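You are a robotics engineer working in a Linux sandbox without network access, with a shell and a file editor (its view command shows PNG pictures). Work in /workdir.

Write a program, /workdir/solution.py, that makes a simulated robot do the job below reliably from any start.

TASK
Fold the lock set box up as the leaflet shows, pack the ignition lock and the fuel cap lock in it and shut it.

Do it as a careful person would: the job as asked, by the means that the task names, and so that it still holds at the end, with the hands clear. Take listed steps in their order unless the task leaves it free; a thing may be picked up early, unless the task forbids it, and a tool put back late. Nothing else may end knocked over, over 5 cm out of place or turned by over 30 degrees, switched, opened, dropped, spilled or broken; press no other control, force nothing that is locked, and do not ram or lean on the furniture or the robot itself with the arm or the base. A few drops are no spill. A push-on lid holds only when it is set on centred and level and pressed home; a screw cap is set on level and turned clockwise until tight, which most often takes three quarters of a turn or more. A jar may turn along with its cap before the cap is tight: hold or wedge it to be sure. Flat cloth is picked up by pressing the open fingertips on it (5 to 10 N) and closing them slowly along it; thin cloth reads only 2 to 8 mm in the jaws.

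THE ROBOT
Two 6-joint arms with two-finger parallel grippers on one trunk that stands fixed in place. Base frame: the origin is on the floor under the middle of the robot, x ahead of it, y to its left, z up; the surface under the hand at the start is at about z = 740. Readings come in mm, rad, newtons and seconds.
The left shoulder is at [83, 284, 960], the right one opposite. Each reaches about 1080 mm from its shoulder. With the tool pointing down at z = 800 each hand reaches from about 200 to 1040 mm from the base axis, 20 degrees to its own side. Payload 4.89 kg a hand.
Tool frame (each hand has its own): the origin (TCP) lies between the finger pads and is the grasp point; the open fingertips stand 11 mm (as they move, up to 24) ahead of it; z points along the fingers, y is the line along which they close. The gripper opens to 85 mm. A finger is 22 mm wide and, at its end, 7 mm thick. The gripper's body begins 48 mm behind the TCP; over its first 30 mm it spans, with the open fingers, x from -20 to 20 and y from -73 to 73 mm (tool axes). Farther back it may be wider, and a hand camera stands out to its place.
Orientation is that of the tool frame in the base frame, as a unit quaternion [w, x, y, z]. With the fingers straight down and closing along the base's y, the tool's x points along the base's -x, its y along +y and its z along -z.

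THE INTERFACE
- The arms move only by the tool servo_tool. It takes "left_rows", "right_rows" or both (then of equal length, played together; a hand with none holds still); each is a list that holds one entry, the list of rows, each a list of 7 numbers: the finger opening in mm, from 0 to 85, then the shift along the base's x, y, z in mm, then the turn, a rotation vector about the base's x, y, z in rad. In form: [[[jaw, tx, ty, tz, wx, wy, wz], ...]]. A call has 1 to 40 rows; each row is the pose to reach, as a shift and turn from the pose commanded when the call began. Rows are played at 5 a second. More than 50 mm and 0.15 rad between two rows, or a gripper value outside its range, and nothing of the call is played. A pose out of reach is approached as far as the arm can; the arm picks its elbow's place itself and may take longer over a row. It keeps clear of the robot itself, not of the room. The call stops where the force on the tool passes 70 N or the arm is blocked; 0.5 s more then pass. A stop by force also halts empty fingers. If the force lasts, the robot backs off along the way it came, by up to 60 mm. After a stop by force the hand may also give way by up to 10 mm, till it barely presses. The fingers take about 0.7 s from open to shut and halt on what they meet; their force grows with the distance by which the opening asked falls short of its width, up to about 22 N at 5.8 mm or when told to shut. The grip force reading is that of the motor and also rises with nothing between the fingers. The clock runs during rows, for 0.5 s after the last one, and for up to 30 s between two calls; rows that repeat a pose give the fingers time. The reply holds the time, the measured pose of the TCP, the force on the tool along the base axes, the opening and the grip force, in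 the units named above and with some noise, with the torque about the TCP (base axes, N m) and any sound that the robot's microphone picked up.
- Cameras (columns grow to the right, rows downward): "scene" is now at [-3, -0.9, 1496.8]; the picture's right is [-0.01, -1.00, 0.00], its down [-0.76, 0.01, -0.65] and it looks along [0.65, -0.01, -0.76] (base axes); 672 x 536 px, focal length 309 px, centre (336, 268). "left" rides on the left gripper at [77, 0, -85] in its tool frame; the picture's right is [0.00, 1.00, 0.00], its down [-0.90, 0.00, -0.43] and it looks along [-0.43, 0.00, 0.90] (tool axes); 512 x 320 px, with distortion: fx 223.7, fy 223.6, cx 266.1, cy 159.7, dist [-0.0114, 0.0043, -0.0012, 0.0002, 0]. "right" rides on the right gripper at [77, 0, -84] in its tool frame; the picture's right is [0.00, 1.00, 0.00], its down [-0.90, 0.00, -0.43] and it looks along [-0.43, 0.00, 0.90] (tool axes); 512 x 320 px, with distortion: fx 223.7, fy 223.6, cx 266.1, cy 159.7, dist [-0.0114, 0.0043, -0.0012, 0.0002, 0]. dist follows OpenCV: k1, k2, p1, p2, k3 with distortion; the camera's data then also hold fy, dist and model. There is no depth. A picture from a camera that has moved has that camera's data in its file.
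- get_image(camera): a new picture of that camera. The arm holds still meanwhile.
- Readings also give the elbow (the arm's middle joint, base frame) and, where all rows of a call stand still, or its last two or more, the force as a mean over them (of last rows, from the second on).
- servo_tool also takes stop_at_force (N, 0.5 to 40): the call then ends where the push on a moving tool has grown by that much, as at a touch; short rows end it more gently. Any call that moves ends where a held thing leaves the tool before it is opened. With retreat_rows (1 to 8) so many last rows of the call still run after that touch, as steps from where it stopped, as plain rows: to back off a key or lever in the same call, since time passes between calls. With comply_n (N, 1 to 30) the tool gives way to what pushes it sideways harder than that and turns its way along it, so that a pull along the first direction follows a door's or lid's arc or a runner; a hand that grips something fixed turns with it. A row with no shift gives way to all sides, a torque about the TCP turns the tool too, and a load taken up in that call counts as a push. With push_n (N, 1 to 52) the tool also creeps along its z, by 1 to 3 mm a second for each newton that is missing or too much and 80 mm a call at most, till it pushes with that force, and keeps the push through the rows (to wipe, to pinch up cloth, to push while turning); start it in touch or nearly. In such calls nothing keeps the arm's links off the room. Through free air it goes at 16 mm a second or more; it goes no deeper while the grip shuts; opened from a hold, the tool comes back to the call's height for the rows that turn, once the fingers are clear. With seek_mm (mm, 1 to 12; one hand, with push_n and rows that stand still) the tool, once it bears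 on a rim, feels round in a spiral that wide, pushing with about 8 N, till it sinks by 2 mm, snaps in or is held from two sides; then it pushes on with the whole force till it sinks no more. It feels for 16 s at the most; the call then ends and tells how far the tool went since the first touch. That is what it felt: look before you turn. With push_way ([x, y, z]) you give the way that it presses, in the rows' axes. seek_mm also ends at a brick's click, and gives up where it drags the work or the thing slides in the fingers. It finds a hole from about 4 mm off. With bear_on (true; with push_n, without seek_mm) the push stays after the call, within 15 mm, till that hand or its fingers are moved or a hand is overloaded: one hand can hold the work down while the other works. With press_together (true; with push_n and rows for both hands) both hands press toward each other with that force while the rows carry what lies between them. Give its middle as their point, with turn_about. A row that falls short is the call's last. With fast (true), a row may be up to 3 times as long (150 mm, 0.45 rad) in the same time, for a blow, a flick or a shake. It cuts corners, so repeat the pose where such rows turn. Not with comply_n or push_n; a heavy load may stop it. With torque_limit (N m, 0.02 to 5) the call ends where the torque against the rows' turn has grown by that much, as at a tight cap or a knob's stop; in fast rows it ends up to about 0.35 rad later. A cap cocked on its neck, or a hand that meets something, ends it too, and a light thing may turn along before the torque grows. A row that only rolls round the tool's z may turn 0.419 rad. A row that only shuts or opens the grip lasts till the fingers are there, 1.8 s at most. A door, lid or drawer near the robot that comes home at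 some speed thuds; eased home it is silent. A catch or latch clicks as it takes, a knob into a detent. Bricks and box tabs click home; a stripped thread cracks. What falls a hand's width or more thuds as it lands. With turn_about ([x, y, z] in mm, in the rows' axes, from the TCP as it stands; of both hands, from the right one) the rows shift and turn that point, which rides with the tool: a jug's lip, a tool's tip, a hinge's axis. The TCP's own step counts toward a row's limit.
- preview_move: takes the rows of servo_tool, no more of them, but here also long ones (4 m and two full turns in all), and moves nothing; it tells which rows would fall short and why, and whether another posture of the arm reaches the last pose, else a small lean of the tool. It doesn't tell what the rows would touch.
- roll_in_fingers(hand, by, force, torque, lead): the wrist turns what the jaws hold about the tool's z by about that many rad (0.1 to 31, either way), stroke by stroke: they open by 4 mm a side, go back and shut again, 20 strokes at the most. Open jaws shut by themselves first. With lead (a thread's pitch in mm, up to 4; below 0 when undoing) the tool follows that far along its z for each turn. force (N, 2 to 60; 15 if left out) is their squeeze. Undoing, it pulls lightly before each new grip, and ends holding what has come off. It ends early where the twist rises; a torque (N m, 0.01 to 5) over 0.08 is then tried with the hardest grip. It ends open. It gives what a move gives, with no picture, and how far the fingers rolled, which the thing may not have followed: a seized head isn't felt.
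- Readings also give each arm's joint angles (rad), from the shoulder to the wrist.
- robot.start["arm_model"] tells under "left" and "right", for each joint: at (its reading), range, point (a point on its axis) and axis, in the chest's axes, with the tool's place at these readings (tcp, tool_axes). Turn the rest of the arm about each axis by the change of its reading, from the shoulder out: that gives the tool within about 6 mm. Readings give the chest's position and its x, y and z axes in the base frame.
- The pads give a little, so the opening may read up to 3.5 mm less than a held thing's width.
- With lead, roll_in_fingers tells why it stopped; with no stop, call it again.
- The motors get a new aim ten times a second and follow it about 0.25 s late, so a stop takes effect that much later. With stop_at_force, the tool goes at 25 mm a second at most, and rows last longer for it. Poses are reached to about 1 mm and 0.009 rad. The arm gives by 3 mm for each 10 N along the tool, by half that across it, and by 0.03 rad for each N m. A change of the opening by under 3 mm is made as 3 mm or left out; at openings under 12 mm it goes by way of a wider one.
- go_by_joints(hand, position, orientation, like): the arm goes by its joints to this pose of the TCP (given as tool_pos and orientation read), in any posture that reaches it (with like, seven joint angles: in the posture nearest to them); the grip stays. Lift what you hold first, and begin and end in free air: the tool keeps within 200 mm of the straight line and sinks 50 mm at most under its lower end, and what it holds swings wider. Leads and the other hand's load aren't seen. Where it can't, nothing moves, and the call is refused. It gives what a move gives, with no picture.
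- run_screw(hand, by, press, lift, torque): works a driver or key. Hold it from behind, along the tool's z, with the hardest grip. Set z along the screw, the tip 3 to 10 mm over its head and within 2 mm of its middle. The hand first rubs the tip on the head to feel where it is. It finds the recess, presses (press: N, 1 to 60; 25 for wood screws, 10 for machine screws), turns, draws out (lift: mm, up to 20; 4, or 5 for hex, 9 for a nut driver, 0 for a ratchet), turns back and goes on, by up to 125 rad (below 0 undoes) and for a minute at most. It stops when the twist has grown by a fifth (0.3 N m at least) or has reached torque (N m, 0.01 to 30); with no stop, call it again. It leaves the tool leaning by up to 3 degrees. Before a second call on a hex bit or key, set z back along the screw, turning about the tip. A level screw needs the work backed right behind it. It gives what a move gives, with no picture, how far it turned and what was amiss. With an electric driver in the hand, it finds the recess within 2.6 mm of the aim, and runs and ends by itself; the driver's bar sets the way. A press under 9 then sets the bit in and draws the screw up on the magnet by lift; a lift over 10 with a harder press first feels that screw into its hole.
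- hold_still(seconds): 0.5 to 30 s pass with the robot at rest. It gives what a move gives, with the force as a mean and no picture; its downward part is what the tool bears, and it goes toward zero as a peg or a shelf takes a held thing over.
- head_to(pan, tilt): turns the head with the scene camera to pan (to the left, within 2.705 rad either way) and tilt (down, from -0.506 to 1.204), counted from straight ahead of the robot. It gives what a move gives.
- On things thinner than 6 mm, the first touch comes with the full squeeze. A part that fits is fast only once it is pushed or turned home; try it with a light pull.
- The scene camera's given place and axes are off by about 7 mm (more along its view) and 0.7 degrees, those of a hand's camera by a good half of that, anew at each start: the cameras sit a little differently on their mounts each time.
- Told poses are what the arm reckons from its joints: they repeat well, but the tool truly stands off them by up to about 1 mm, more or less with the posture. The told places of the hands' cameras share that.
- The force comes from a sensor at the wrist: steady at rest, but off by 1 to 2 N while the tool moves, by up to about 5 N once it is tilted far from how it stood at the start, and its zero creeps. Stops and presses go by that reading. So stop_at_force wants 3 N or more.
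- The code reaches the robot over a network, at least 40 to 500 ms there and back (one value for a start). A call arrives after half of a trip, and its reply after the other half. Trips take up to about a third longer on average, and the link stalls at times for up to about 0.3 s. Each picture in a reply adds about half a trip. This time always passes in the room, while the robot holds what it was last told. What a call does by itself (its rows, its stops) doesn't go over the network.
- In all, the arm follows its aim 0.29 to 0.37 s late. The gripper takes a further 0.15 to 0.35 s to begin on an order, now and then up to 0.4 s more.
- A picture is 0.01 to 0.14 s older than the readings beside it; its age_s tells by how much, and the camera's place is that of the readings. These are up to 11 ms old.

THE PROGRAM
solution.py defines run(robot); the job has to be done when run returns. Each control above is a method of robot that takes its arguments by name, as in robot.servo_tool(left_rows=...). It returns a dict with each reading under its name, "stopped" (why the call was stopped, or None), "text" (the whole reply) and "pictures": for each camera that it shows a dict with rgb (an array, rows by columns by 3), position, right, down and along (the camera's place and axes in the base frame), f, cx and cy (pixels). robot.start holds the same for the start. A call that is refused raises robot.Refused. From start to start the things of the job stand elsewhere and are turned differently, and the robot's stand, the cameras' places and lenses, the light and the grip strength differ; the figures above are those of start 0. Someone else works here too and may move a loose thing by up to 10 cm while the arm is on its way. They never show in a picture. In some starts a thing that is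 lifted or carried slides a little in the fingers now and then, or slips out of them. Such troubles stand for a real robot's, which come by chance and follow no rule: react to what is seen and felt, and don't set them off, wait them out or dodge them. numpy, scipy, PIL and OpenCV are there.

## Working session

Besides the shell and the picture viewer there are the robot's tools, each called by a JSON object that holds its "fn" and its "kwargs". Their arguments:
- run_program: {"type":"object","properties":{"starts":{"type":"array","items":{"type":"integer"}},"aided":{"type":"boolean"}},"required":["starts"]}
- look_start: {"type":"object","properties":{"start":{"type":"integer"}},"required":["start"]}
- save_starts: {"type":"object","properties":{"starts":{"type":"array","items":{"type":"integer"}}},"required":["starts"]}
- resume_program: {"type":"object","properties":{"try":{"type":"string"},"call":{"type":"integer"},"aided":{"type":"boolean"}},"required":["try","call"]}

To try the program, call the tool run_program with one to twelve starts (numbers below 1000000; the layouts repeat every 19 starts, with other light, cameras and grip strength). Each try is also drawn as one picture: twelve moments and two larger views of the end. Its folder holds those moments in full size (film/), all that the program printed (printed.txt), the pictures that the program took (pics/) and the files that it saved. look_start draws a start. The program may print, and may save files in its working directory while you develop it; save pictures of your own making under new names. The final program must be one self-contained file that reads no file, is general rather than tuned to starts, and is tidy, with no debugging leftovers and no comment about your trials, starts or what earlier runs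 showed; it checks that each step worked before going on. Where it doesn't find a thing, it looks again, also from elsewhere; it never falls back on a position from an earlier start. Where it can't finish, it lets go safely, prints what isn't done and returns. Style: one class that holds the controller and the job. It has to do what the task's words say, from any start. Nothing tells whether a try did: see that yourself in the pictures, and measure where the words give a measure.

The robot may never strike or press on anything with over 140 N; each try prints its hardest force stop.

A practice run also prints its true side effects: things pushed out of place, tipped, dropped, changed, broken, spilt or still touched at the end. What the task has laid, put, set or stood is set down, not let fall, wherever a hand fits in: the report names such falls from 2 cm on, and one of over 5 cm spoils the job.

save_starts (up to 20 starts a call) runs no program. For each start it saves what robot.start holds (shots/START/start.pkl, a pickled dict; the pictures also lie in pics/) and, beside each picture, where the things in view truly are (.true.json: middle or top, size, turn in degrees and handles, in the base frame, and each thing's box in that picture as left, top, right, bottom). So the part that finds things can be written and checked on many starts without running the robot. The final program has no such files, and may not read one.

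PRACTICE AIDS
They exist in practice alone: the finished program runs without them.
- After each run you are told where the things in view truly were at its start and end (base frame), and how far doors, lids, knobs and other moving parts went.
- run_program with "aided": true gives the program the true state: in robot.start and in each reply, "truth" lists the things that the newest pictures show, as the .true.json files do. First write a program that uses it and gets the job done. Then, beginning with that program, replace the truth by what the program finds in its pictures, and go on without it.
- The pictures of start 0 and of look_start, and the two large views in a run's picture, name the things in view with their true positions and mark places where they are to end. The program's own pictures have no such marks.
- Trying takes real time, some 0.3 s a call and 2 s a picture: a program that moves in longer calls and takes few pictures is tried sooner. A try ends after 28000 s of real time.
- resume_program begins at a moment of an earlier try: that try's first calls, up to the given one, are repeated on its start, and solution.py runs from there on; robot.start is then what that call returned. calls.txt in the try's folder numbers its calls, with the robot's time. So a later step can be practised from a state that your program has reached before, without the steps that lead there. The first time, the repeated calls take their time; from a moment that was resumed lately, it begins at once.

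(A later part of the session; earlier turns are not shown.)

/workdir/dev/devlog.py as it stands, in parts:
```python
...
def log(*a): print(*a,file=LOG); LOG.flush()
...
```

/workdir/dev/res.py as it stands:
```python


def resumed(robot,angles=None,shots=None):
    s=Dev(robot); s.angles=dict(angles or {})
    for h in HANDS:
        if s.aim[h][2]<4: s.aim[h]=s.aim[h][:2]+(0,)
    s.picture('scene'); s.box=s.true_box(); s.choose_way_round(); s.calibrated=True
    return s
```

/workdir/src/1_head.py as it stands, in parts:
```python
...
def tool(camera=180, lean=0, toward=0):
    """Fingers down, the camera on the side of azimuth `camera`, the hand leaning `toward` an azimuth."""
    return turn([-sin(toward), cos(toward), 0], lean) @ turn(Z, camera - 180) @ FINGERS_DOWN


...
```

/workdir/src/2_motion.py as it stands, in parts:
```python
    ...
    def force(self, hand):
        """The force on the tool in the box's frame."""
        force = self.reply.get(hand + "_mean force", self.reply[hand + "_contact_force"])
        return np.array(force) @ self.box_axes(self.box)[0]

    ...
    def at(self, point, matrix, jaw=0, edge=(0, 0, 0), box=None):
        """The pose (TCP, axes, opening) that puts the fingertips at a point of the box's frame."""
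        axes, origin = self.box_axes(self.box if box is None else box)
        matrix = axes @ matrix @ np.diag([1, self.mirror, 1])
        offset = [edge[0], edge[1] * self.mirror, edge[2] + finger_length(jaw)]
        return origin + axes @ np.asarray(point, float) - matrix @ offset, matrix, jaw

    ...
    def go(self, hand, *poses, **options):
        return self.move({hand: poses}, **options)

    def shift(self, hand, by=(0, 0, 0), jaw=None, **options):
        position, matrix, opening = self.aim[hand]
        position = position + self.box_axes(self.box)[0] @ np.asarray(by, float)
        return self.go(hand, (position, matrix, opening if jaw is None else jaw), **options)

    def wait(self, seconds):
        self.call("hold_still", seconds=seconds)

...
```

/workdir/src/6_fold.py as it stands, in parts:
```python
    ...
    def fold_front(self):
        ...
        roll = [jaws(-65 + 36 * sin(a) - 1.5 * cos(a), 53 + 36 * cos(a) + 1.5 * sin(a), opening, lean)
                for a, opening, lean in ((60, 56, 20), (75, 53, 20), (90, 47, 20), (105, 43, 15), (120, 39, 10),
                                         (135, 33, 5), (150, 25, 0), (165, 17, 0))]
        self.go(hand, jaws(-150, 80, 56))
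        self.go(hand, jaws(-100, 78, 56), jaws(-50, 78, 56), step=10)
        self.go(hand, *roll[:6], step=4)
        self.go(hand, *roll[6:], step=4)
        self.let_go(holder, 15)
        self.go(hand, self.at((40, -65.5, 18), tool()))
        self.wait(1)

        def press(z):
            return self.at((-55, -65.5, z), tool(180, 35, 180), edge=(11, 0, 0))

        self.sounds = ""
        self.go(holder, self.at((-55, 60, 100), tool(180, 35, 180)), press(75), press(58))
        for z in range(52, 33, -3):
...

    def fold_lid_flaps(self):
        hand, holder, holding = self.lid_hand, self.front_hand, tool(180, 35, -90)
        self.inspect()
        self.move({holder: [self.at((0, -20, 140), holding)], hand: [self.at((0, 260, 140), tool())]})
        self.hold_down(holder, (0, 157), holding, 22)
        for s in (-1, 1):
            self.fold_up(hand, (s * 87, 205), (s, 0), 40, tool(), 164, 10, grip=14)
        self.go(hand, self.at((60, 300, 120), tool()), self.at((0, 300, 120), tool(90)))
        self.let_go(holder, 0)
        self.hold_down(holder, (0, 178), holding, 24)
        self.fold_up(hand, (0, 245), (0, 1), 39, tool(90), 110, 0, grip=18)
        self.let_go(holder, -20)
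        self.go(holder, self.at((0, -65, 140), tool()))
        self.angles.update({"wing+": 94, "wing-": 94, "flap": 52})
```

{"fn": "resume_program", "kwargs": {"try": "029_start0", "call": 130, "aided": true}}

```text
start 0: the program ran to its end; ended at 371 s after 13 calls; force stops 0; side effects: none; picture: runs/030_start0/film.png
truly, at the start (base frame, mm): lock set box middle [642.0, 36.0, 741.0], turned -38.0 degrees; ignition lock middle [626.0, -381.0, 757.0], turned 118.0 degrees; lock set box inside top [643.0, 37.0, 743.0], turned -38.0 degrees; fuel cap lock middle [712.0, 395.0, 756.0], turned 177.0 degrees; lock set box inner wall middle [550.0, -80.0, 741.0], turned to 0.0 degrees (shut 90.0, open 0.0); lock set box wall top middle [567.0, -59.0, 741.0], turned to -0.0 degrees (shut 90.0, open 0.0); lock set box front wall middle [584.0, -37.0, 741.0], turned to -0.0 degrees (shut 90.0, open 0.0); lock set box right front ear middle [674.0, -110.0, 741.0], turned to -0.0 degrees (shut 90.0, open 0.0); lock set box left front ear middle [493.0, 33.0, 741.0], turned to -0.0 degrees (shut 90.0, open 0.0); lock set box right side middle [733.0, -36.0, 741.0], turned to 0.0 degrees (shut 90.0, open 0.0); lock set box left side middle [551.0, 108.0, 741.0], turned to 0.0 degrees (shut 90.0, open 0.0); lock set box left lid wing middle [674.0, 245.0, 741.0], turned to 0.0 degrees (shut 90.0, open 0.0); lock set box lid flap middle [807.0, 243.0, 741.0], turned to 0.0 degrees (shut 90.0, open 0.0); lock set box back wall middle [700.0, 109.0, 741.0], turned to -0.0 degrees (shut 90.0, open 0.0); lock set box left back ear middle [609.0, 180.0, 741.0], turned to 0.0 degrees (shut 90.0, open 0.0); lock set box lid middle [755.0, 178.0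, 741.0], turned to -0.0 degrees (shut 90.0, open 0.0)
truly, at the end (base frame, mm): lock set box middle [615.0, -64.0, 742.0], turned 0.0 degrees; ignition lock middle [626.0, -381.0, 757.0], turned 118.0 degrees; lock set box inside top [615.0, -62.0, 743.0], turned 0.0 degrees; fuel cap lock middle [712.0, 395.0, 756.0], turned 177.0 degrees; lock set box right front ear middle [678.0, -130.0, 766.0], turned to 89.6 degrees (shut 90.0, open 0.0); lock set box wall top middle [615.0, -130.0, 790.0], turned to 79.2 degrees (shut 90.0, open 0.0); lock set box inner wall middle [615.0, -126.0, 767.0], turned to 99.7 degrees (shut 90.0, open 0.0); lock set box front wall middle [615.0, -133.0, 766.0], turned to 89.5 degrees (shut 90.0, open 0.0); lock set box right side middle [707.0, -64.0, 766.0], turned to 88.8 degrees (shut 90.0, open 0.0); lock set box left back ear middle [550.0, 5.0, 766.0], turned to 84.8 degrees (shut 90.0, open 0.0); lock set box back wall middle [615.0, 30.0, 742.0], turned to -0.0 degrees (shut 90.0, open 0.0); lock set box right back ear middle [681.0, 5.0, 766.0], turned to 82.9 degrees (shut 90.0, open 0.0); lock set box left side middle [523.0, -64.0, 766.0], turned to 88.8 degrees (shut 90.0, open 0.0); lock set box left lid wing middle [511.0, 121.0, 742.0], turned to 0.0 degrees (shut 90.0, open 0.0); lock set box lid middle [616.0, 118.0, 742.0], turned to 0.0 degrees (shut 90.0, open 0.0); lock set box lid flap middle [616.0, 201.0, 741.0], turned to -0.0 degrees (shut 90.0, open 0.0)
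truly, parts that move: lock set box inner wall turns from 90 (shut) to 0 (open) degrees: 0 at the start, -0.1 to 121.9 on the way, 99.7 at the end; lock set box wall top turns from 90 (shut) to 0 (open) degrees: -0 at the start, -0 to 80.7 on the way, 79.2 at the end; lock set box front wall turns from 90 (shut) to 0 (open) degrees: -0 at the start, -0 to 90.8 on the way, 89.5 at the end; lock set box right front ear turns from 90 (shut) to 0 (open) degrees: -0 at the start, -14.9 to 145.3 on the way, 89.6 at the end; lock set box left front ear turns from 90 (shut) to 0 (open) degrees: -0 at the start, -18.4 to 146.9 on the way, 89.6 at the end; lock set box right side turns from 90 (shut) to 0 (open) degrees: 0 at the start, 0 to 141.7 on the way, 88.8 at the end; lock set box left side turns from 90 (shut) to 0 (open) degrees: 0 at the start, 0 to 142.6 on the way, 88.8 at the end; lock set box left lid wing turns from 90 (shut) to 0 (open) degrees: 0 at the start, 0 to 0 on the way, 0 at the end
```

```bash
cd /workdir && ./lg "Lf|Rf|Lb|Rb|Ls|Rs"
```

```text
/workdir/runs/030_start0
1 resumed:1140 PIC scene box(-84.8,-63.5,-0.2) F=90 I=114 T=48
2 L[-0.3 60. 109.4]f[0 0 -1]w0 F[39.6 -66.3 16.3]f[-1 -1 5]w10 box(0.0,-0.7,0.0) F=91 I=122 T=55
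3 L[-0.2 59.9 109.3]f[-1 0 -1]w0 F[39.6 -66.3 15.8]f[0 -1 4]w9 box(-0.0,-0.4,0.2) F=91 I=121 T=58
4 L[-46.8 -65.9 64.5]f[-1 -1 2]w0 F[39.4 -66. 15.6]f[0 1 3]w9 box(0.0,-0.5,0.2) F=90 I=120 T=60
5 L[-46.3 -65.6 59.4]f[-1 0 9]w0 F[39.5 -66. 15.6]f[0 1 2]w9 box(0.0,-0.5,0.2) F=90 I=119 T=60
6 L[-46.2 -65.9 59.2]f[-2 1 15]w0 F[39.5 -66.1 15.6]f[1 0 1]w9 box(0.0,-0.5,0.2) F=90 I=119 T=61
7 L[-46.5 -66.2 59.1]f[-2 2 21]w0 F[39.5 -66.2 15.5]f[2 -1 1]w9 box(0.0,-0.5,0.2)t1 F=90 I=118 T=61
8 L[-46.5 -66.1 59. ]f[-3 1 25]w0 F[39.5 -66.1 15.5]f[2 -1 1]w9 box(0.1,-0.4,0.2)t1 F=90 I=118 T=62
9 L[-46.5 -65.9 57.6]f[-3 3 28]w0 F[39.5 -66.1 15.4]f[2 -1 1]w10 box(-0.3,-0.4,0.2)t1 B=-1 F=90 I=104 T=76
10 L[-46.2 -66.2 57. ]f[-4 6 34]w0 F[39.5 -66.3 15.4]f[2 -2 0]w10 box(-0.3,-0.4,0.3)t1 B=-1 F=90 I=100 T=81 | heard: click, click
11 L[-55. 99.4 100.1]f[-1 -1 2]w0 F[39.6 -65.8 15.4]f[0 0 3]w10 box(-0.3,-0.2,0.2) F=90 I=100 T=81
12 L[-55. 99.7 99.9]f[-1 -1 2]w0 F[39.8 -66. 15.2]f[0 1 1]w30 box(0.1,-0.4,-0.0) F=90 I=100 T=79
13 L[-55. 99.7 99.9]f[-1 -1 2]w0 F[39.8 -66. 15.2]f[0 1 0]w30 box(0.1,-0.4,-0.0) F=90 I=100 T=79
```

```bash
cd /workdir && cat > dev/exp.py <<'E'
def run(robot):
    s=resumed(robot); hand,holder=s.front_hand,s.lid_hand
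    s.go(hand, s.at((40, -65.5, 18), tool(),7)); s.wait(1)
    def press(z): return s.at((-55, -65.5, z), tool(180, 35, 180), edge=(11, 0, 0))
    s.go(holder, s.at((-55, 60, 100), tool(180, 35, 180)), press(75), press(58))
    for z in range(49, 20, -3):
        s.go(holder, press(z), step=2)
        if s.sounds.count("click") >= 2: break
    s.shift(hand, jaw=20)
    for k in range(4): s.shift(holder,(0,0,-3),step=2)
    s.wait(5)
    s.go(holder, press(75), s.at((-55, 100, 100), tool(180, 35, 180)))
    s.shift(hand, jaw=30); s.wait(2); s.wait(20)
E
./mk "dev/res.py dev/exp.py"
```

```text
1154 solution.py
```

{"fn": "resume_program", "kwargs": {"try": "029_start4", "call": 133, "aided": true}}

```text
start 4: the program ran to its end; ended at 369 s after 19 calls; force stops 0; side effects: none; picture: runs/031_start4/film.png
truly, at the start (base frame, mm): lock set box middle [634.0, 33.0, 741.0], turned -155.0 degrees; ignition lock middle [613.0, -323.0, 757.0], turned -116.0 degrees; lock set box inside top [634.0, 31.0, 743.0], turned -155.0 degrees; fuel cap lock middle [769.0, 421.0, 756.0], turned -151.0 degrees; lock set box right back ear middle [568.0, -100.0, 741.0], turned to 0.0 degrees (shut 90.0, open 0.0); lock set box right lid wing middle [617.0, -179.0, 741.0], turned to 0.0 degrees (shut 90.0, open 0.0); lock set box right side middle [529.0, -17.0, 741.0], turned to 0.0 degrees (shut 90.0, open 0.0); lock set box back wall middle [673.0, -52.0, 741.0], turned to -0.0 degrees (shut 90.0, open 0.0); lock set box lid middle [711.0, -132.0, 741.0], turned to -0.0 degrees (shut 90.0, open 0.0); lock set box lid flap middle [746.0, -207.0, 741.0], turned to 0.0 degrees (shut 90.0, open 0.0); lock set box inner wall middle [571.0, 166.0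, 741.0], turned to 0.0 degrees (shut 90.0, open 0.0); lock set box right front ear middle [489.0, 69.0, 741.0], turned to -0.0 degrees (shut 90.0, open 0.0); lock set box wall top middle [582.0, 142.0, 741.0], turned to -0.0 degrees (shut 90.0, open 0.0); lock set box left front ear middle [698.0, 168.0, 741.0], turned to -0.0 degrees (shut 90.0, open 0.0); lock set box front wall middle [594.0, 117.0, 741.0], turned to -0.0 degrees (shut 90.0, open 0.0); lock set box left lid wing middle [807.0, -90.0, 741.0], turned to 0.0 degrees (shut 90.0, open 0.0)
truly, at the end (base frame, mm): lock set box middle [612.0, 88.0, 742.0], turned -180.0 degrees; ignition lock middle [613.0, -323.0, 757.0], turned -116.0 degrees; lock set box inside top [612.0, 86.0, 743.0], turned -180.0 degrees; fuel cap lock middle [769.0, 421.0, 756.0], turned -151.0 degrees; lock set box left front ear middle [674.0, 154.0, 766.0], turned to 89.6 degrees (shut 90.0, open 0.0); lock set box wall top middle [612.0, 154.0, 789.0], turned to 92.1 degrees (shut 90.0, open 0.0); lock set box inner wall middle [612.0, 150.0, 766.0], turned to 87.0 degrees (shut 90.0, open 0.0); lock set box front wall middle [612.0, 157.0, 766.0], turned to 89.4 degrees (shut 90.0, open 0.0); lock set box left side middle [704.0, 88.0, 766.0], turned to 89.6 degrees (shut 90.0, open 0.0); lock set box right back ear middle [547.0, 19.0, 766.0], turned to 84.0 degrees (shut 90.0, open 0.0); lock set box right front ear middle [549.0, 154.0, 766.0], turned to 89.6 degrees (shut 90.0, open 0.0); lock set box back wall middle [612.0, -5.0, 742.0], turned to -0.1 degrees (shut 90.0, open 0.0); lock set box left back ear middle [677.0, 20.0, 766.0], turned to 84.2 degrees (shut 90.0, open 0.0); lock set box right side middle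 [520.0, 88.0, 766.0], turned to 89.6 degrees (shut 90.0, open 0.0); lock set box right lid wing middle [508.0, -96.0, 742.0], turned to 0.0 degrees (shut 90.0, open 0.0); lock set box lid middle [613.0, -93.0, 741.0], turned to 0.1 degrees (shut 90.0, open 0.0)
truly, parts that move: lock set box right back ear turns from 90 (shut) to 0 (open) degrees: 0 at the start, -16.4 to 145.4 on the way, 84 at the end; lock set box right lid wing turns from 90 (shut) to 0 (open) degrees: 0 at the start, 0 to 0 on the way, 0 at the end; lock set box right side turns from 90 (shut) to 0 (open) degrees: 0 at the start, 0 to 142 on the way, 89.6 at the end; lock set box back wall turns from 90 (shut) to 0 (open) degrees: -0 at the start, -1 to 0.2 on the way, -0.1 at the end; lock set box lid turns from 90 (shut) to 0 (open) degrees: -0 at the start, -0.1 to 0.1 on the way, 0.1 at the end; lock set box lid flap turns from 90 (shut) to 0 (open) degrees: 0 at the start, 0 to 0 on the way, -0 at the end; lock set box inner wall turns from 90 (shut) to 0 (open) degrees: 0 at the start, -0.3 to 123.8 on the way, 87 at the end; lock set box right front ear turns from 90 (shut) to 0 (open) degrees: -0 at the start, -16.5 to 143.3 on the way, 89.6 at the end
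```

```bash
cd /workdir && ./lg "Lf|Rf|Lb|Rb|Ls|Rs"
```

```text
/workdir/runs/031_start4
1 resumed:1140 PIC scene box(-87.4,86.0,-179.5) F=90 I=122 T=38
2 L[-0.2 60.3 109.7]f[0 -2 -1]w0 F[40.5 -66.2 20.1]f[1 0 4]w12 box(0.1,-2.1,-0.1) F=90 I=124 T=48
3 L[-0.2 60.3 109.7]f[0 -2 -1]w0 F[40.3 -66.3 19.6]f[0 -1 3]w12 box(-0.1,-2.0,-0.1) F=90 I=122 T=52
4 L[-45.8 -65.9 64.9]f[1 0 0]w0 F[39.6 -65.8 19.1]f[0 -1 3]w10 box(-1.0,-0.9,-0.0) F=90 I=121 T=56
5 L[-45.6 -65.8 60. ]f[1 1 8]w0 F[39.5 -65.9 19. ]f[0 -1 2]w10 box(-0.9,-0.8,-0.1) F=90 I=120 T=57
6 L[-45.6 -66. 59.8]f[0 2 14]w0 F[39.5 -66.1 18.9]f[1 -2 2]w10 box(-0.9,-0.8,-0.1)t1 F=90 I=120 T=58
7 L[-45.7 -65.9 59.5]f[0 1 19]w0 F[39.5 -66.2 18.9]f[1 -3 1]w10 box(-1.0,-0.8,-0.1) F=90 I=119 T=59
8 L[-45.9 -65.9 58.5]f[-3 3 24]w0 F[39.5 -66.6 19. ]f[1 -3 1]w9 box(-1.1,-0.8,-0.3) F=90 I=111 T=69
9 L[-45.9 -65.6 57.2]f[-3 6 27]w0 F[39.6 -66.8 19. ]f[1 -4 1]w10 box(-1.0,-1.0,-0.3)t1 B=-1 F=90 I=100 T=81 | heard: click, click
10 L[-45.6 -66.8 57.3]f[-3 3 26]w0 F[39.7 -66.5 19. ]f[1 -1 -1]w20 box(-0.8,-1.0,-0.4)t2 B=-1 F=90 I=98 T=81
11 L[-45.6 -67. 56.7]f[-1 2 32]w0 F[39.8 -66.5 19. ]f[0 0 0]w20 box(-0.8,-1.0,-0.4)t2 B=-1 F=90 I=95 T=84
12 L[-45.4 -68.2 56.5]f[0 1 35]w0 F[39.7 -66.4 19.1]f[0 0 -1]w20 box(-0.8,-1.0,-0.4)t3 B=-1 F=89 I=93 T=86
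13 L[-45.5 -68.1 56.1]f[-1 1 40]w0 F[39.6 -66.4 19.2]f[0 0 -1]w20 box(-0.8,-1.2,-0.4)t3 B=-1 F=90 I=92 T=89
14 L[-45.3 -69.2 56. ]f[-1 1 44]w0 F[39.6 -66.4 19.3]f[0 0 -1]w20 box(-0.4,-2.0,-0.5)t4 B=-1 F=90 I=90 T=91
15 L[-45. -69.2 55.7]f[-1 1 44]w0 F[39.6 -66.4 19.2]f[0 0 -1]w20 box(-0.4,-2.0,-0.5)t4 B=-1 F=89 I=87 T=94
16 L[-54.9 99.7 99.6]f[1 0 0]w0 F[40.2 -66. 18.4]f[0 0 0]w20 box(-0.4,-1.9,-0.4) F=89 I=87 T=92
17 L[-54.9 99.5 99.7]f[1 0 -1]w0 F[40.2 -66. 19.1]f[0 0 0]w30 box(-0.4,-1.9,-0.4) F=89 I=87 T=92
18 L[-54.9 99.5 99.7]f[1 0 -1]w0 F[40.2 -66. 19.1]f[0 0 0]w30 box(-0.4,-1.9,-0.4) F=89 I=87 T=92
19 L[-54.9 99.5 99.7]f[1 0 -1]w0 F[40.2 -66. 19.1]f[0 0 0]w30 box(-0.4,-1.9,-0.4) F=89 I=87 T=92
```

```bash
cd /workdir && python3 - <<'E'
s=open('src/6_fold.py').read()
a=s.index('        self.go(hand, self.at((40, -65.5, 18), tool()))'); b=s.index('    def fold_lid_flaps')
s=s[:a]+'''        self.go(hand, self.at((40, -65.5, 18), tool(), 7))
        self.wait(1)
        locked = self.press_tabs_home()
        self.shift(hand, jaw=30)
        self.shift(hand, (0, 0, 80))
        if not locked:
            raise RuntimeError("the inner wall's tabs did not click into their slots")
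        self.angles.update({"front": 90, "rim": 90, "inner": 90})

    def press_tabs_home(self):
        """Presses on the rim of the wall that the other hand pinches. True if the tabs were heard to click."""
        hand, leaning = self.lid_hand, tool(180, 35, 180)

        def press(z):
            return self.at((-55, -64.5, z), leaning, edge=(11, 0, 0))

        self.sounds = ""
        self.go(hand, self.at((-55, 60, 100), leaning), press(75))
        for opening in (14, 14, None):
            before = self.force(hand)
            self.go(hand, press(56))
            for z in range(49, 20, -3):
                self.go(hand, press(z), step=2)
                if "click" in self.sounds or (self.force(hand) - before)[2] > 50:
                    break
            if "click" in self.sounds:
                self.go(hand, press(max(z - 9, 26)), step=2)
                self.wait(3)
            self.go(hand, press(75), step=10)
            if "click" in self.sounds or opening is None:
                break
            self.shift(self.front_hand, jaw=opening)
            self.shift(self.front_hand, jaw=5)
        self.go(hand, self.at((-55, 100, 100), leaning))
        return "click" in self.sounds

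'''+s[b:]
open('src/6_fold.py','w').write(s)
E
./mk
```

```text
1152 solution.py
```

{"fn": "run_program", "kwargs": {"starts": [4,1,16,9], "aided": true}}

```text
start 4: the program ran to its end; ended at 570 s after 251 calls; force stops 0; side effects: set ignition was dropped, not set down; ignition lock was let fall 12 cm into its place; picture: runs/032_start4/film.png
truly, at the start (base frame, mm): lock set box middle [634.0, 33.0, 741.0], turned -155.0 degrees; ignition lock middle [613.0, -323.0, 757.0], turned -116.0 degrees; lock set box inside top [634.0, 31.0, 743.0], turned -155.0 degrees; fuel cap lock middle [769.0, 421.0, 756.0], turned -151.0 degrees; lock set box right back ear middle [568.0, -100.0, 741.0], turned to 0.0 degrees (shut 90.0, open 0.0); lock set box right lid wing middle [617.0, -179.0, 741.0], turned to 0.0 degrees (shut 90.0, open 0.0); lock set box right side middle [529.0, -17.0, 741.0], turned to 0.0 degrees (shut 90.0, open 0.0); lock set box back wall middle [673.0, -52.0, 741.0], turned to -0.0 degrees (shut 90.0, open 0.0); lock set box lid middle [711.0, -132.0, 741.0], turned to -0.0 degrees (shut 90.0, open 0.0); lock set box lid flap middle [746.0, -207.0, 741.0], turned to 0.0 degrees (shut 90.0, open 0.0); lock set box inner wall middle [571.0, 166.0, 741.0], turned to 0.0 degrees (shut 90.0, open 0.0); lock set box right front ear middle [489.0, 69.0, 741.0], turned to -0.0 degrees (shut 90.0, open 0.0); lock set box wall top middle [582.0, 142.0, 741.0], turned to -0.0 degrees (shut 90.0, open 0.0); lock set box left front ear middle [698.0, 168.0, 741.0], turned to -0.0 degrees (shut 90.0, open 0.0); lock set box front wall middle [594.0, 117.0, 741.0], turned to -0.0 degrees (shut 90.0, open 0.0); lock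 set box left lid wing middle [807.0, -90.0, 741.0], turned to 0.0 degrees (shut 90.0, open 0.0)
truly, at the end (base frame, mm): lock set box middle [611.0, 77.0, 741.0], turned -180.0 degrees; ignition lock middle [597.0, 21.0, 759.0], turned 156.0 degrees; lock set box inside top [611.0, 75.0, 743.0], turned -180.0 degrees; fuel cap lock middle [769.0, 421.0, 756.0], turned -151.0 degrees
truly, parts that move: lock set box right back ear turns from 90 (shut) to 0 (open) degrees: 0 at the start, -18 to 145.4 on the way, 67.4 at the end; lock set box right lid wing turns from 90 (shut) to 0 (open) degrees: 0 at the start, 0 to 0.3 on the way, 0.3 at the end; lock set box right side turns from 90 (shut) to 0 (open) degrees: 0 at the start, 0 to 142.5 on the way, 91 at the end; lock set box back wall turns from 90 (shut) to 0 (open) degrees: -0 at the start, -0.7 to 0.2 on the way, 0 at the end; lock set box lid turns from 90 (shut) to 0 (open) degrees: -0 at the start, -0.1 to 0.1 on the way, -0 at the end; lock set box lid flap turns from 90 (shut) to 0 (open) degrees: 0 at the start, 0 to 0.1 on the way, 0.1 at the end; lock set box inner wall turns from 90 (shut) to 0 (open) degrees: 0 at the start, -0.1 to 123.6 on the way, 99.5 at the end; lock set box right front ear turns from 90 (shut) to 0 (open) degrees: -0 at the start, -18 to 143.7 on the way, 89.6 at the end
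Stopped because the ignition lock could not be packed. Not done: packing the ignition lock, packing the fuel cap lock, shutting the lid.

start 1: the program ran to its end; ended at 651 s after 289 calls; force stops 0; side effects: none; picture: runs/032_start1/film.png
truly, at the start (base frame, mm): lock set box middle [601.0, -63.0, 741.0], turned -109.0 degrees; ignition lock middle [723.0, -364.0, 757.0], turned -163.0 degrees; lock set box inside top [603.0, -64.0, 743.0], turned -109.0 degrees; fuel cap lock middle [694.0, 106.0, 756.0], turned -8.0 degrees; lock set box left side middle [640.0, 46.0, 741.0], turned to 0.0 degrees (shut 90.0, open 0.0); lock set box left front ear middle [550.0, 77.0, 741.0], turned to -0.0 degrees (shut 90.0, open 0.0); lock set box left back ear middle [727.0, 15.0, 741.0], turned to 0.0 degrees (shut 90.0, open 0.0); lock set box right back ear middle [650.0, -203.0, 741.0], turned to 0.0 degrees (shut 90.0, open 0.0); lock set box right lid wing middle [740.0, -224.0, 741.0], turned to 0.0 degrees (shut 90.0, open 0.0); lock set box right side middle [563.0, -173.0, 741.0], turned to 0.0 degrees (shut 90.0, open 0.0); lock set box front wall middle [513.0, -33.0, 741.0], turned to -0.0 degrees (shut 90.0, open 0.0); lock set box wall top middle [487.0, -23.0, 741.0], turned to -0.0 degrees (shut 90.0, open 0.0); lock set box inner wall middle [462.0, -14.0, 741.0], turned to -0.0 degrees (shut 90.0, open 0.0); lock set box back wall middle [689.0, -94.0, 741.0], turned to -0.0 degrees (shut 90.0, open 0.0); lock set box left lid wing middle [810.0, -26.0, 741.0], turned to 0.0 degrees (shut 90.0, open 0.0); lock set box right front ear middle [473.0, -141.0, 741.0], turned to -0.0 degrees (shut 90.0, open 0.0)
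truly, at the end (base frame, mm): lock set box middle [610.0, 59.0, 741.0], turned 180.0 degrees; ignition lock middle [583.0, 50.0, 760.0], turned 130.0 degrees; lock set box inside top [610.0, 57.0, 743.0], turned 180.0 degrees; fuel cap lock middle [658.0, 59.0, 759.0], turned -8.0 degrees
truly, parts that move: lock set box left side turns from 90 (shut) to 0 (open) degrees: 0 at the start, -0.2 to 141 on the way, 89.1 at the end; lock set box left front ear turns from 90 (shut) to 0 (open) degrees: -0 at the start, -13.5 to 145.2 on the way, 89.6 at the end; lock set box left back ear turns from 90 (shut) to 0 (open) degrees: 0 at the start, -13.5 to 143 on the way, 86.4 at the end; lock set box right back ear turns from 90 (shut) to 0 (open) degrees: 0 at the start, -18.5 to 146 on the way, 86.8 at the end; lock set box right lid wing turns from 90 (shut) to 0 (open) degrees: 0 at the start, 0 to 159.6 on the way, 94.7 at the end; lock set box right side turns from 90 (shut) to 0 (open) degrees: 0 at the start, -0.2 to 142.7 on the way, 89.6 at the end; lock set box front wall turns from 90 (shut) to 0 (open) degrees: -0 at the start, -0 to 91 on the way, 89.4 at the end; lock set box wall top turns from 90 (shut) to 0 (open) degrees: -0 at the start, -0 to 84.6 on the way, 82.8 at the end
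Stopped because the hands' cameras do not find the box. Not done: shutting the lid.

start 16: the program ran to its end; ended at 570 s after 264 calls; force stops 0; side effects: none; picture: runs/032_start16/film.png
truly, at the start (base frame, mm): lock set box middle [583.0, 45.0, 741.0], turned -17.0 degrees; ignition lock middle [663.0, -308.0, 757.0], turned 78.0 degrees; lock set box inside top [584.0, 47.0, 743.0], turned -17.0 degrees; fuel cap lock middle [541.0, 347.0, 756.0], turned -167.0 degrees; lock set box inner wall middle [539.0, -96.0, 741.0], turned to 0.0 degrees (shut 90.0, open 0.0); lock set box wall top middle [547.0, -70.0, 741.0], turned to -0.0 degrees (shut 90.0, open 0.0); lock set box right front ear middle [665.0, -80.0, 741.0], turned to -0.0 degrees (shut 90.0, open 0.0); lock set box front wall middle [556.0, -44.0, 741.0], turned to -0.0 degrees (shut 90.0, open 0.0); lock set box left back ear middle [501.0, 168.0, 741.0], turned to 0.0 degrees (shut 90.0, open 0.0); lock set box left lid wing middle [538.0, 252.0, 741.0], turned to 0.0 degrees (shut 90.0, open 0.0); lock set box back wall middle [611.0, 134.0, 741.0], turned to -0.0 degrees (shut 90.0, open 0.0); lock set box lid middle [637.0, 218.0, 741.0], turned to -0.0 degrees (shut 90.0, open 0.0); lock set box left front ear middle [445.0, -11.0, 741.0], turned to -0.0 degrees (shut 90.0, open 0.0); lock set box left side middle [473.0, 80.0, 741.0], turned to 0.0 degrees (shut 90.0, open 0.0); lock set box right side middle [694.0, 11.0, 741.0], turned to 0.0 degrees (shut 90.0, open 0.0); lock set box lid flap middle [662.0, 298.0, 741.0], turned to 0.0 degrees (shut 90.0, open 0.0)
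truly, at the end (base frame, mm): lock set box middle [563.0, -26.0, 742.0], turned 0.0 degrees; ignition lock middle [663.0, -308.0, 757.0], turned 78.0 degrees; lock set box inside top [564.0, -24.0, 743.0], turned 0.0 degrees; fuel cap lock middle [518.0, 382.0, 756.0], turned -167.0 degrees
truly, parts that move: lock set box inner wall turns from 90 (shut) to 0 (open) degrees: 0 at the start, -0.1 to 125.4 on the way, 100.2 at the end; lock set box wall top turns from 90 (shut) to 0 (open) degrees: -0 at the start, -0 to 80.5 on the way, 78.7 at the end; lock set box right front ear turns from 90 (shut) to 0 (open) degrees: -0 at the start, -11.7 to 143.6 on the way, 89.6 at the end; lock set box front wall turns from 90 (shut) to 0 (open) degrees: -0 at the start, -0 to 90.6 on the way, 89.5 at the end; lock set box left back ear turns from 90 (shut) to 0 (open) degrees: 0 at the start, -17 to 145.9 on the way, 83.9 at the end; lock set box left lid wing turns from 90 (shut) to 0 (open) degrees: 0 at the start, 0 to 0.3 on the way, 0.3 at the end; lock set box back wall turns from 90 (shut) to 0 (open) degrees: -0 at the start, -0.8 to 0.2 on the way, -0 at the end; lock set box lid turns from 90 (shut) to 0 (open) degrees: -0 at the start, -0.1 to 0.1 on the way, 0 at the end
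Stopped because the ignition lock could not be packed. Not done: packing the ignition lock, packing the fuel cap lock, shutting the lid.

start 9: the program ran to its end; ended at 645 s after 253 calls; force stops 0; side effects: none; picture: runs/032_start9/film.png
truly, at the start (base frame, mm): lock set box middle [712.0, -3.0, 741.0], turned -124.0 degrees; ignition lock middle [821.0, -410.0, 757.0], turned 44.0 degrees; lock set box inside top [713.0, -4.0, 743.0], turned -124.0 degrees; fuel cap lock middle [859.0, 348.0, 756.0], turned -99.0 degrees; lock set box left front ear middle [697.0, 146.0, 741.0], turned to -0.0 degrees (shut 90.0, open 0.0); lock set box left side middle [776.0, 93.0, 741.0], turned to 0.0 degrees (shut 90.0, open 0.0); lock set box inner wall middle [589.0, 78.0, 741.0], turned to 0.0 degrees (shut 90.0, open 0.0); lock set box wall top middle [611.0, 64.0, 741.0], turned to -0.0 degrees (shut 90.0, open 0.0); lock set box front wall middle [634.0, 48.0, 741.0], turned to -0.0 degrees (shut 90.0, open 0.0); lock set box left back ear middle [853.0, 42.0, 741.0], turned to 0.0 degrees (shut 90.0, open 0.0); lock set box right side middle [648.0, -100.0, 741.0], turned to 0.0 degrees (shut 90.0, open 0.0); lock set box right back ear middle [725.0, -151.0, 741.0], turned to 0.0 degrees (shut 90.0, open 0.0); lock set box right front ear middle [569.0, -47.0, 741.0], turned to -0.0 degrees (shut 90.0, open 0.0); lock set box back wall middle [790.0, -55.0, 741.0], turned to -0.0 degrees (shut 90.0, open 0.0); lock set box right lid wing middle [808.0, -192.0, 741.0], turned to 0.0 degrees (shut 90.0, open 0.0); lock set box left lid wing middle [923.0, -17.0, 741.0], turned to 0.0 degrees (shut 90.0, open 0.0)
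truly, at the end (base frame, mm): lock set box middle [708.0, 68.0, 741.0], turned -179.0 degrees; ignition lock middle [679.0, 62.0, 760.0], turned -49.0 degrees; lock set box inside top [708.0, 67.0, 743.0], turned -179.0 degrees; fuel cap lock middle [757.0, 63.0, 759.0], turned -99.0 degrees
truly, parts that move: lock set box left front ear turns from 90 (shut) to 0 (open) degrees: -0 at the start, -16.7 to 143.6 on the way, 89.6 at the end; lock set box left side turns from 90 (shut) to 0 (open) degrees: 0 at the start, -0.1 to 142 on the way, 89.7 at the end; lock set box inner wall turns from 90 (shut) to 0 (open) degrees: 0 at the start, -0.1 to 121.8 on the way, 84.2 at the end; lock set box wall top turns from 90 (shut) to 0 (open) degrees: -0 at the start, -0 to 95.3 on the way, 94.9 at the end; lock set box front wall turns from 90 (shut) to 0 (open) degrees: -0 at the start, -0 to 90.8 on the way, 89.4 at the end; lock set box left back ear turns from 90 (shut) to 0 (open) degrees: 0 at the start, -16.6 to 143.9 on the way, 84.1 at the end; lock set box right side turns from 90 (shut) to 0 (open) degrees: 0 at the start, -0.2 to 141.5 on the way, 89.8 at the end; lock set box right back ear turns from 90 (shut) to 0 (open) degrees: 0 at the start, -14.5 to 147.9 on the way, 88.4 at the end
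The box is folded, both locks are in it and its lid is shut.
```

```bash
cd /workdir && cat > sl <<'E'
#!/bin/bash
# sl run from-pattern count [drop]
grep -A${3:-30} -m1 -E "$2" /workdir/runs/$1/log.txt | sed -E "s/ (${4:-Lf|Rf|Lb|Rb|Ls|Rs})=-?[0-9]+//g; s/press_tabs_home/pth/; s/<fold_[a-z_]*//" | cut -c1-190
E
chmod +x sl; ./sl 032_start4 press_tabs 32 | tail -24; ./sl 032_start16 press_tabs 32 | tail -24
```

```text
146 pth:830 L[-43.7 -64.9 57.6]f[-1 6 26]w0 F[40.4 -65.4 15.8]f[1 -3 -1]w10 box(-0.3,0.6,-0.2) F=90 I=100 T=81 | heard: click, click
147 pth:834 L[-43.6 -64.9 57.7]f[-1 6 31]w0 F[40.4 -65.4 15.8]f[1 -3 0]w10 box(-0.5,0.5,-0.3) F=90 I=100 T=81
148 pth:835 L[-43.6 -65.2 57.6]f[-1 6 31]w0 F[40.5 -65.4 15.8]f[2 -3 0]w10 box(-0.6,0.5,-0.4) F=90 I=99 T=81
149 pth:836 L[-43.9 -65. 90.8]f[1 0 -1]w0 F[40.4 -64.9 16. ]f[-1 0 0]w10 box(-0.6,0.7,-0.4) F=90 I=99 T=81
150 pth:841 L[-52.8 99.7 109.6]f[2 -1 -1]w0 F[40.4 -64.9 15.9]f[0 0 0]w10 box(-0.4,1.3,-0.1) F=90 I=99 T=81
151 fold_front:811 L[-52.7 99.4 109.4]f[1 -1 -1]w0 F[40.4 -64.9 16.8]f[0 0 0]w30 box(-0.4,0.6,-0.1) F=90 I=99 T=80
152 fold_front:812 L[-52.7 99.4 109.4]f[1 -1 0]w0 F[40.1 -64.8 97. ]f[0 0 -1]w30 box(-0.4,0.6,-0.1) F=90 I=99 T=80
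153 look_from:238<look_at_box box(-0.3,0.5,-0.1) F=90 I=99 T=80
154 look_from:239<look_at_box PIC left box(-0.3,0.5,-0.1) F=90 I=99 T=80
155 look_from:239<look_at_box PIC right box(-0.3,0.5,-0.1) F=90 I=99 T=80
   # fit_box [[613.6, 85.8, 179.8], 0.73]  
156 fold_lid_flaps:847 box(-1.8,0.8,0.3) F=90 I=99 T=80
157 hold_down:686 F[0.3 158. 12.3]f[-1 -2 1]w0 box(-1.8,0.9,0.3) F=90 I=99 T=80
158 hold_down:688 F[0.6 158. 3.8]f[-9 -4 30]w0 box(-1.8,0.9,0.3) F=90 I=99 T=80
159 hold_down:692 F[0.6 157.9 3.9]f[0 1 27]w0 box(-1.8,0.9,0.3) F=90 I=99 T=80
160 pry:707 L[-143.5 204.5 19. ]f[0 0 1]w0 F[0.6 157.9 3.9]f[0 1 28]w0 box(-1.8,0.9,0.3) F=90 I=99 T=80
161 pry:709 L[-132. 204.5 9.3]f[0 0 1]w0 F[0.6 157.9 3.9]f[0 1 27]w0 box(-1.8,0.9,0.3) F=90 I=99 T=80
162 pry:715 L[-127.6 204.3 9.1]f[0 0 1]w0 F[0.6 157.9 3.9]f[0 1 27]w0 box(-1.8,0.9,0.3) F=90 I=99 T=80
163 pry:715 L[-124.2 204.4 9.5]f[0 0 1]w0 F[0.6 157.9 3.9]f[0 1 28]w0 box(-1.8,0.9,0.3) F=90 I=99 T=80
164 pry:715 L[-119.9 204.4 8.9]f[0 -1 1]w0 F[0.6 157.9 3.9]f[0 0 27]w0 box(-1.8,0.9,0.3) F=90 I=99 T=80
165 pry:715 L[-116.3 204.1 9.7]f[0 0 1]w0 F[0.6 157.9 3.9]f[0 1 27]w0 box(-1.8,0.9,0.3) F=90 I=99 T=80
166 pry:718 L[-95.5 204.4 46. ]f[0 0 1]w0 F[0.6 157.9 3.9]f[0 1 27]w0 box(-1.8,0.9,0.3) F=90 I=99 T=80
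167 pry:719 L[-128.4 204.1 19.1]f[0 0 1]w0 F[0.6 157.8 3.9]f[0 1 27]w0 box(-1.8,0.9,0.3) F=90 I=99 T=80
   # pry [-66.0, 205.0]  
161 pth:830 L[-43.6 -65.6 59.4]f[-5 4 33]w0 F[41. -65.9 15.9]f[3 -3 0]w9 box(1.1,0.1,-0.1)t1 F=90 I=118 T=61
162 pth:830 L[-43.6 -65.4 59.1]f[-5 3 36]w0 F[41. -65.8 15.9]f[2 -2 1]w9 box(1.0,0.1,-0.1)t1 F=90 I=116 T=64
163 pth:830 L[-43.2 -65. 57.5]f[-5 5 41]w0 F[41. -65.9 15.9]f[3 -3 1]w10 box(1.0,0.1,-0.1)t1 B=-1 F=90 I=100 T=80 | heard: click, click
164 pth:834 L[-43.1 -65. 57.6]f[-5 5 33]w0 F[41. -65.9 15.9]f[3 -2 1]w10 box(1.0,0.0,0.0)t1 B=-1 F=90 I=100 T=80
165 pth:835 L[-43.3 -65.2 57.6]f[-5 5 33]w0 F[41. -65.9 15.9]f[4 -2 0]w10 box(1.0,0.0,0.0)t1 B=-1 F=90 I=100 T=80
166 pth:836 L[-43.5 -65.1 90.3]f[-1 0 0]w0 F[40.2 -65.7 16.1]f[0 0 0]w10 box(0.0,0.1,-0.1) F=90 I=100 T=80
167 pth:841 L[-52.6 99.9 109.3]f[-2 -1 0]w0 F[40.2 -65.7 16.1]f[1 0 0]w10 box(0.1,0.0,-0.2) F=90 I=100 T=80
168 fold_front:811 L[-52.7 99.6 109.3]f[-2 -1 0]w0 F[40.2 -65.8 16.9]f[0 1 0]w30 box(0.1,-0.2,-0.1) F=90 I=100 T=79
169 fold_front:812 L[-52.7 99.6 109.3]f[-2 0 0]w0 F[40.5 -65.9 96.6]f[1 1 0]w30 box(0.1,-0.2,-0.1) F=90 I=100 T=79
170 look_from:238<look_at_box box(0.1,-0.2,-0.1) F=90 I=100 T=79
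171 look_from:239<look_at_box PIC left box(0.1,-0.2,-0.1) F=90 I=100 T=79
172 look_from:239<look_at_box PIC right box(0.1,-0.2,-0.1) F=90 I=100 T=79
   # fit_box [[564.6, -26.4, 0.0], 0.72]  
173 fold_lid_flaps:847 box(-0.9,1.0,-0.4) F=90 I=100 T=79
174 hold_down:686 F[0.6 156.3 12.3]f[1 0 1]w0 box(-0.9,0.9,-0.4) F=90 I=100 T=79
175 hold_down:688 F[0.8 156.5 3.8]f[-6 -2 30]w0 box(-0.7,1.2,-0.4) F=90 I=100 T=79
176 hold_down:692 F[0.8 156.5 3.9]f[0 1 29]w0 box(-0.7,1.2,-0.4) F=90 I=100 T=79
177 pry:707 L[-143.9 204.4 19.1]f[-1 0 0]w0 F[0.8 156.5 3.9]f[0 2 29]w0 box(-0.7,1.2,-0.4) F=90 I=100 T=79
178 pry:709 L[-131.6 204.2 9. ]f[-1 0 1]w0 F[0.8 156.4 3.9]f[0 1 29]w0 box(-0.7,1.2,-0.4) F=90 I=100 T=79
179 pry:715 L[-128.1 204.4 9.1]f[-1 0 0]w0 F[0.8 156.4 3.9]f[0 1 29]w0 box(-0.7,1.2,-0.4) F=90 I=100 T=79
180 pry:715 L[-123.7 204.4 9.5]f[-2 0 0]w0 F[0.8 156.4 3.9]f[0 1 28]w0 box(-0.7,1.2,-0.4) F=90 I=100 T=79
181 pry:715 L[-119.9 204.3 9.3]f[-1 0 0]w0 F[0.8 156.4 3.9]f[0 1 29]w0 box(-0.7,1.2,-0.4) F=90 I=100 T=79
182 pry:715 L[-115.7 204.4 8.8]f[-1 0 0]w0 F[0.8 156.4 3.9]f[0 1 30]w0 box(-0.7,1.2,-0.4) F=90 I=100 T=79
183 pry:718 L[-95.3 204.5 46.3]f[-1 1 0]w0 F[0.8 156.4 3.9]f[0 1 29]w0 box(-0.7,1.2,-0.4) F=90 I=100 T=79
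```

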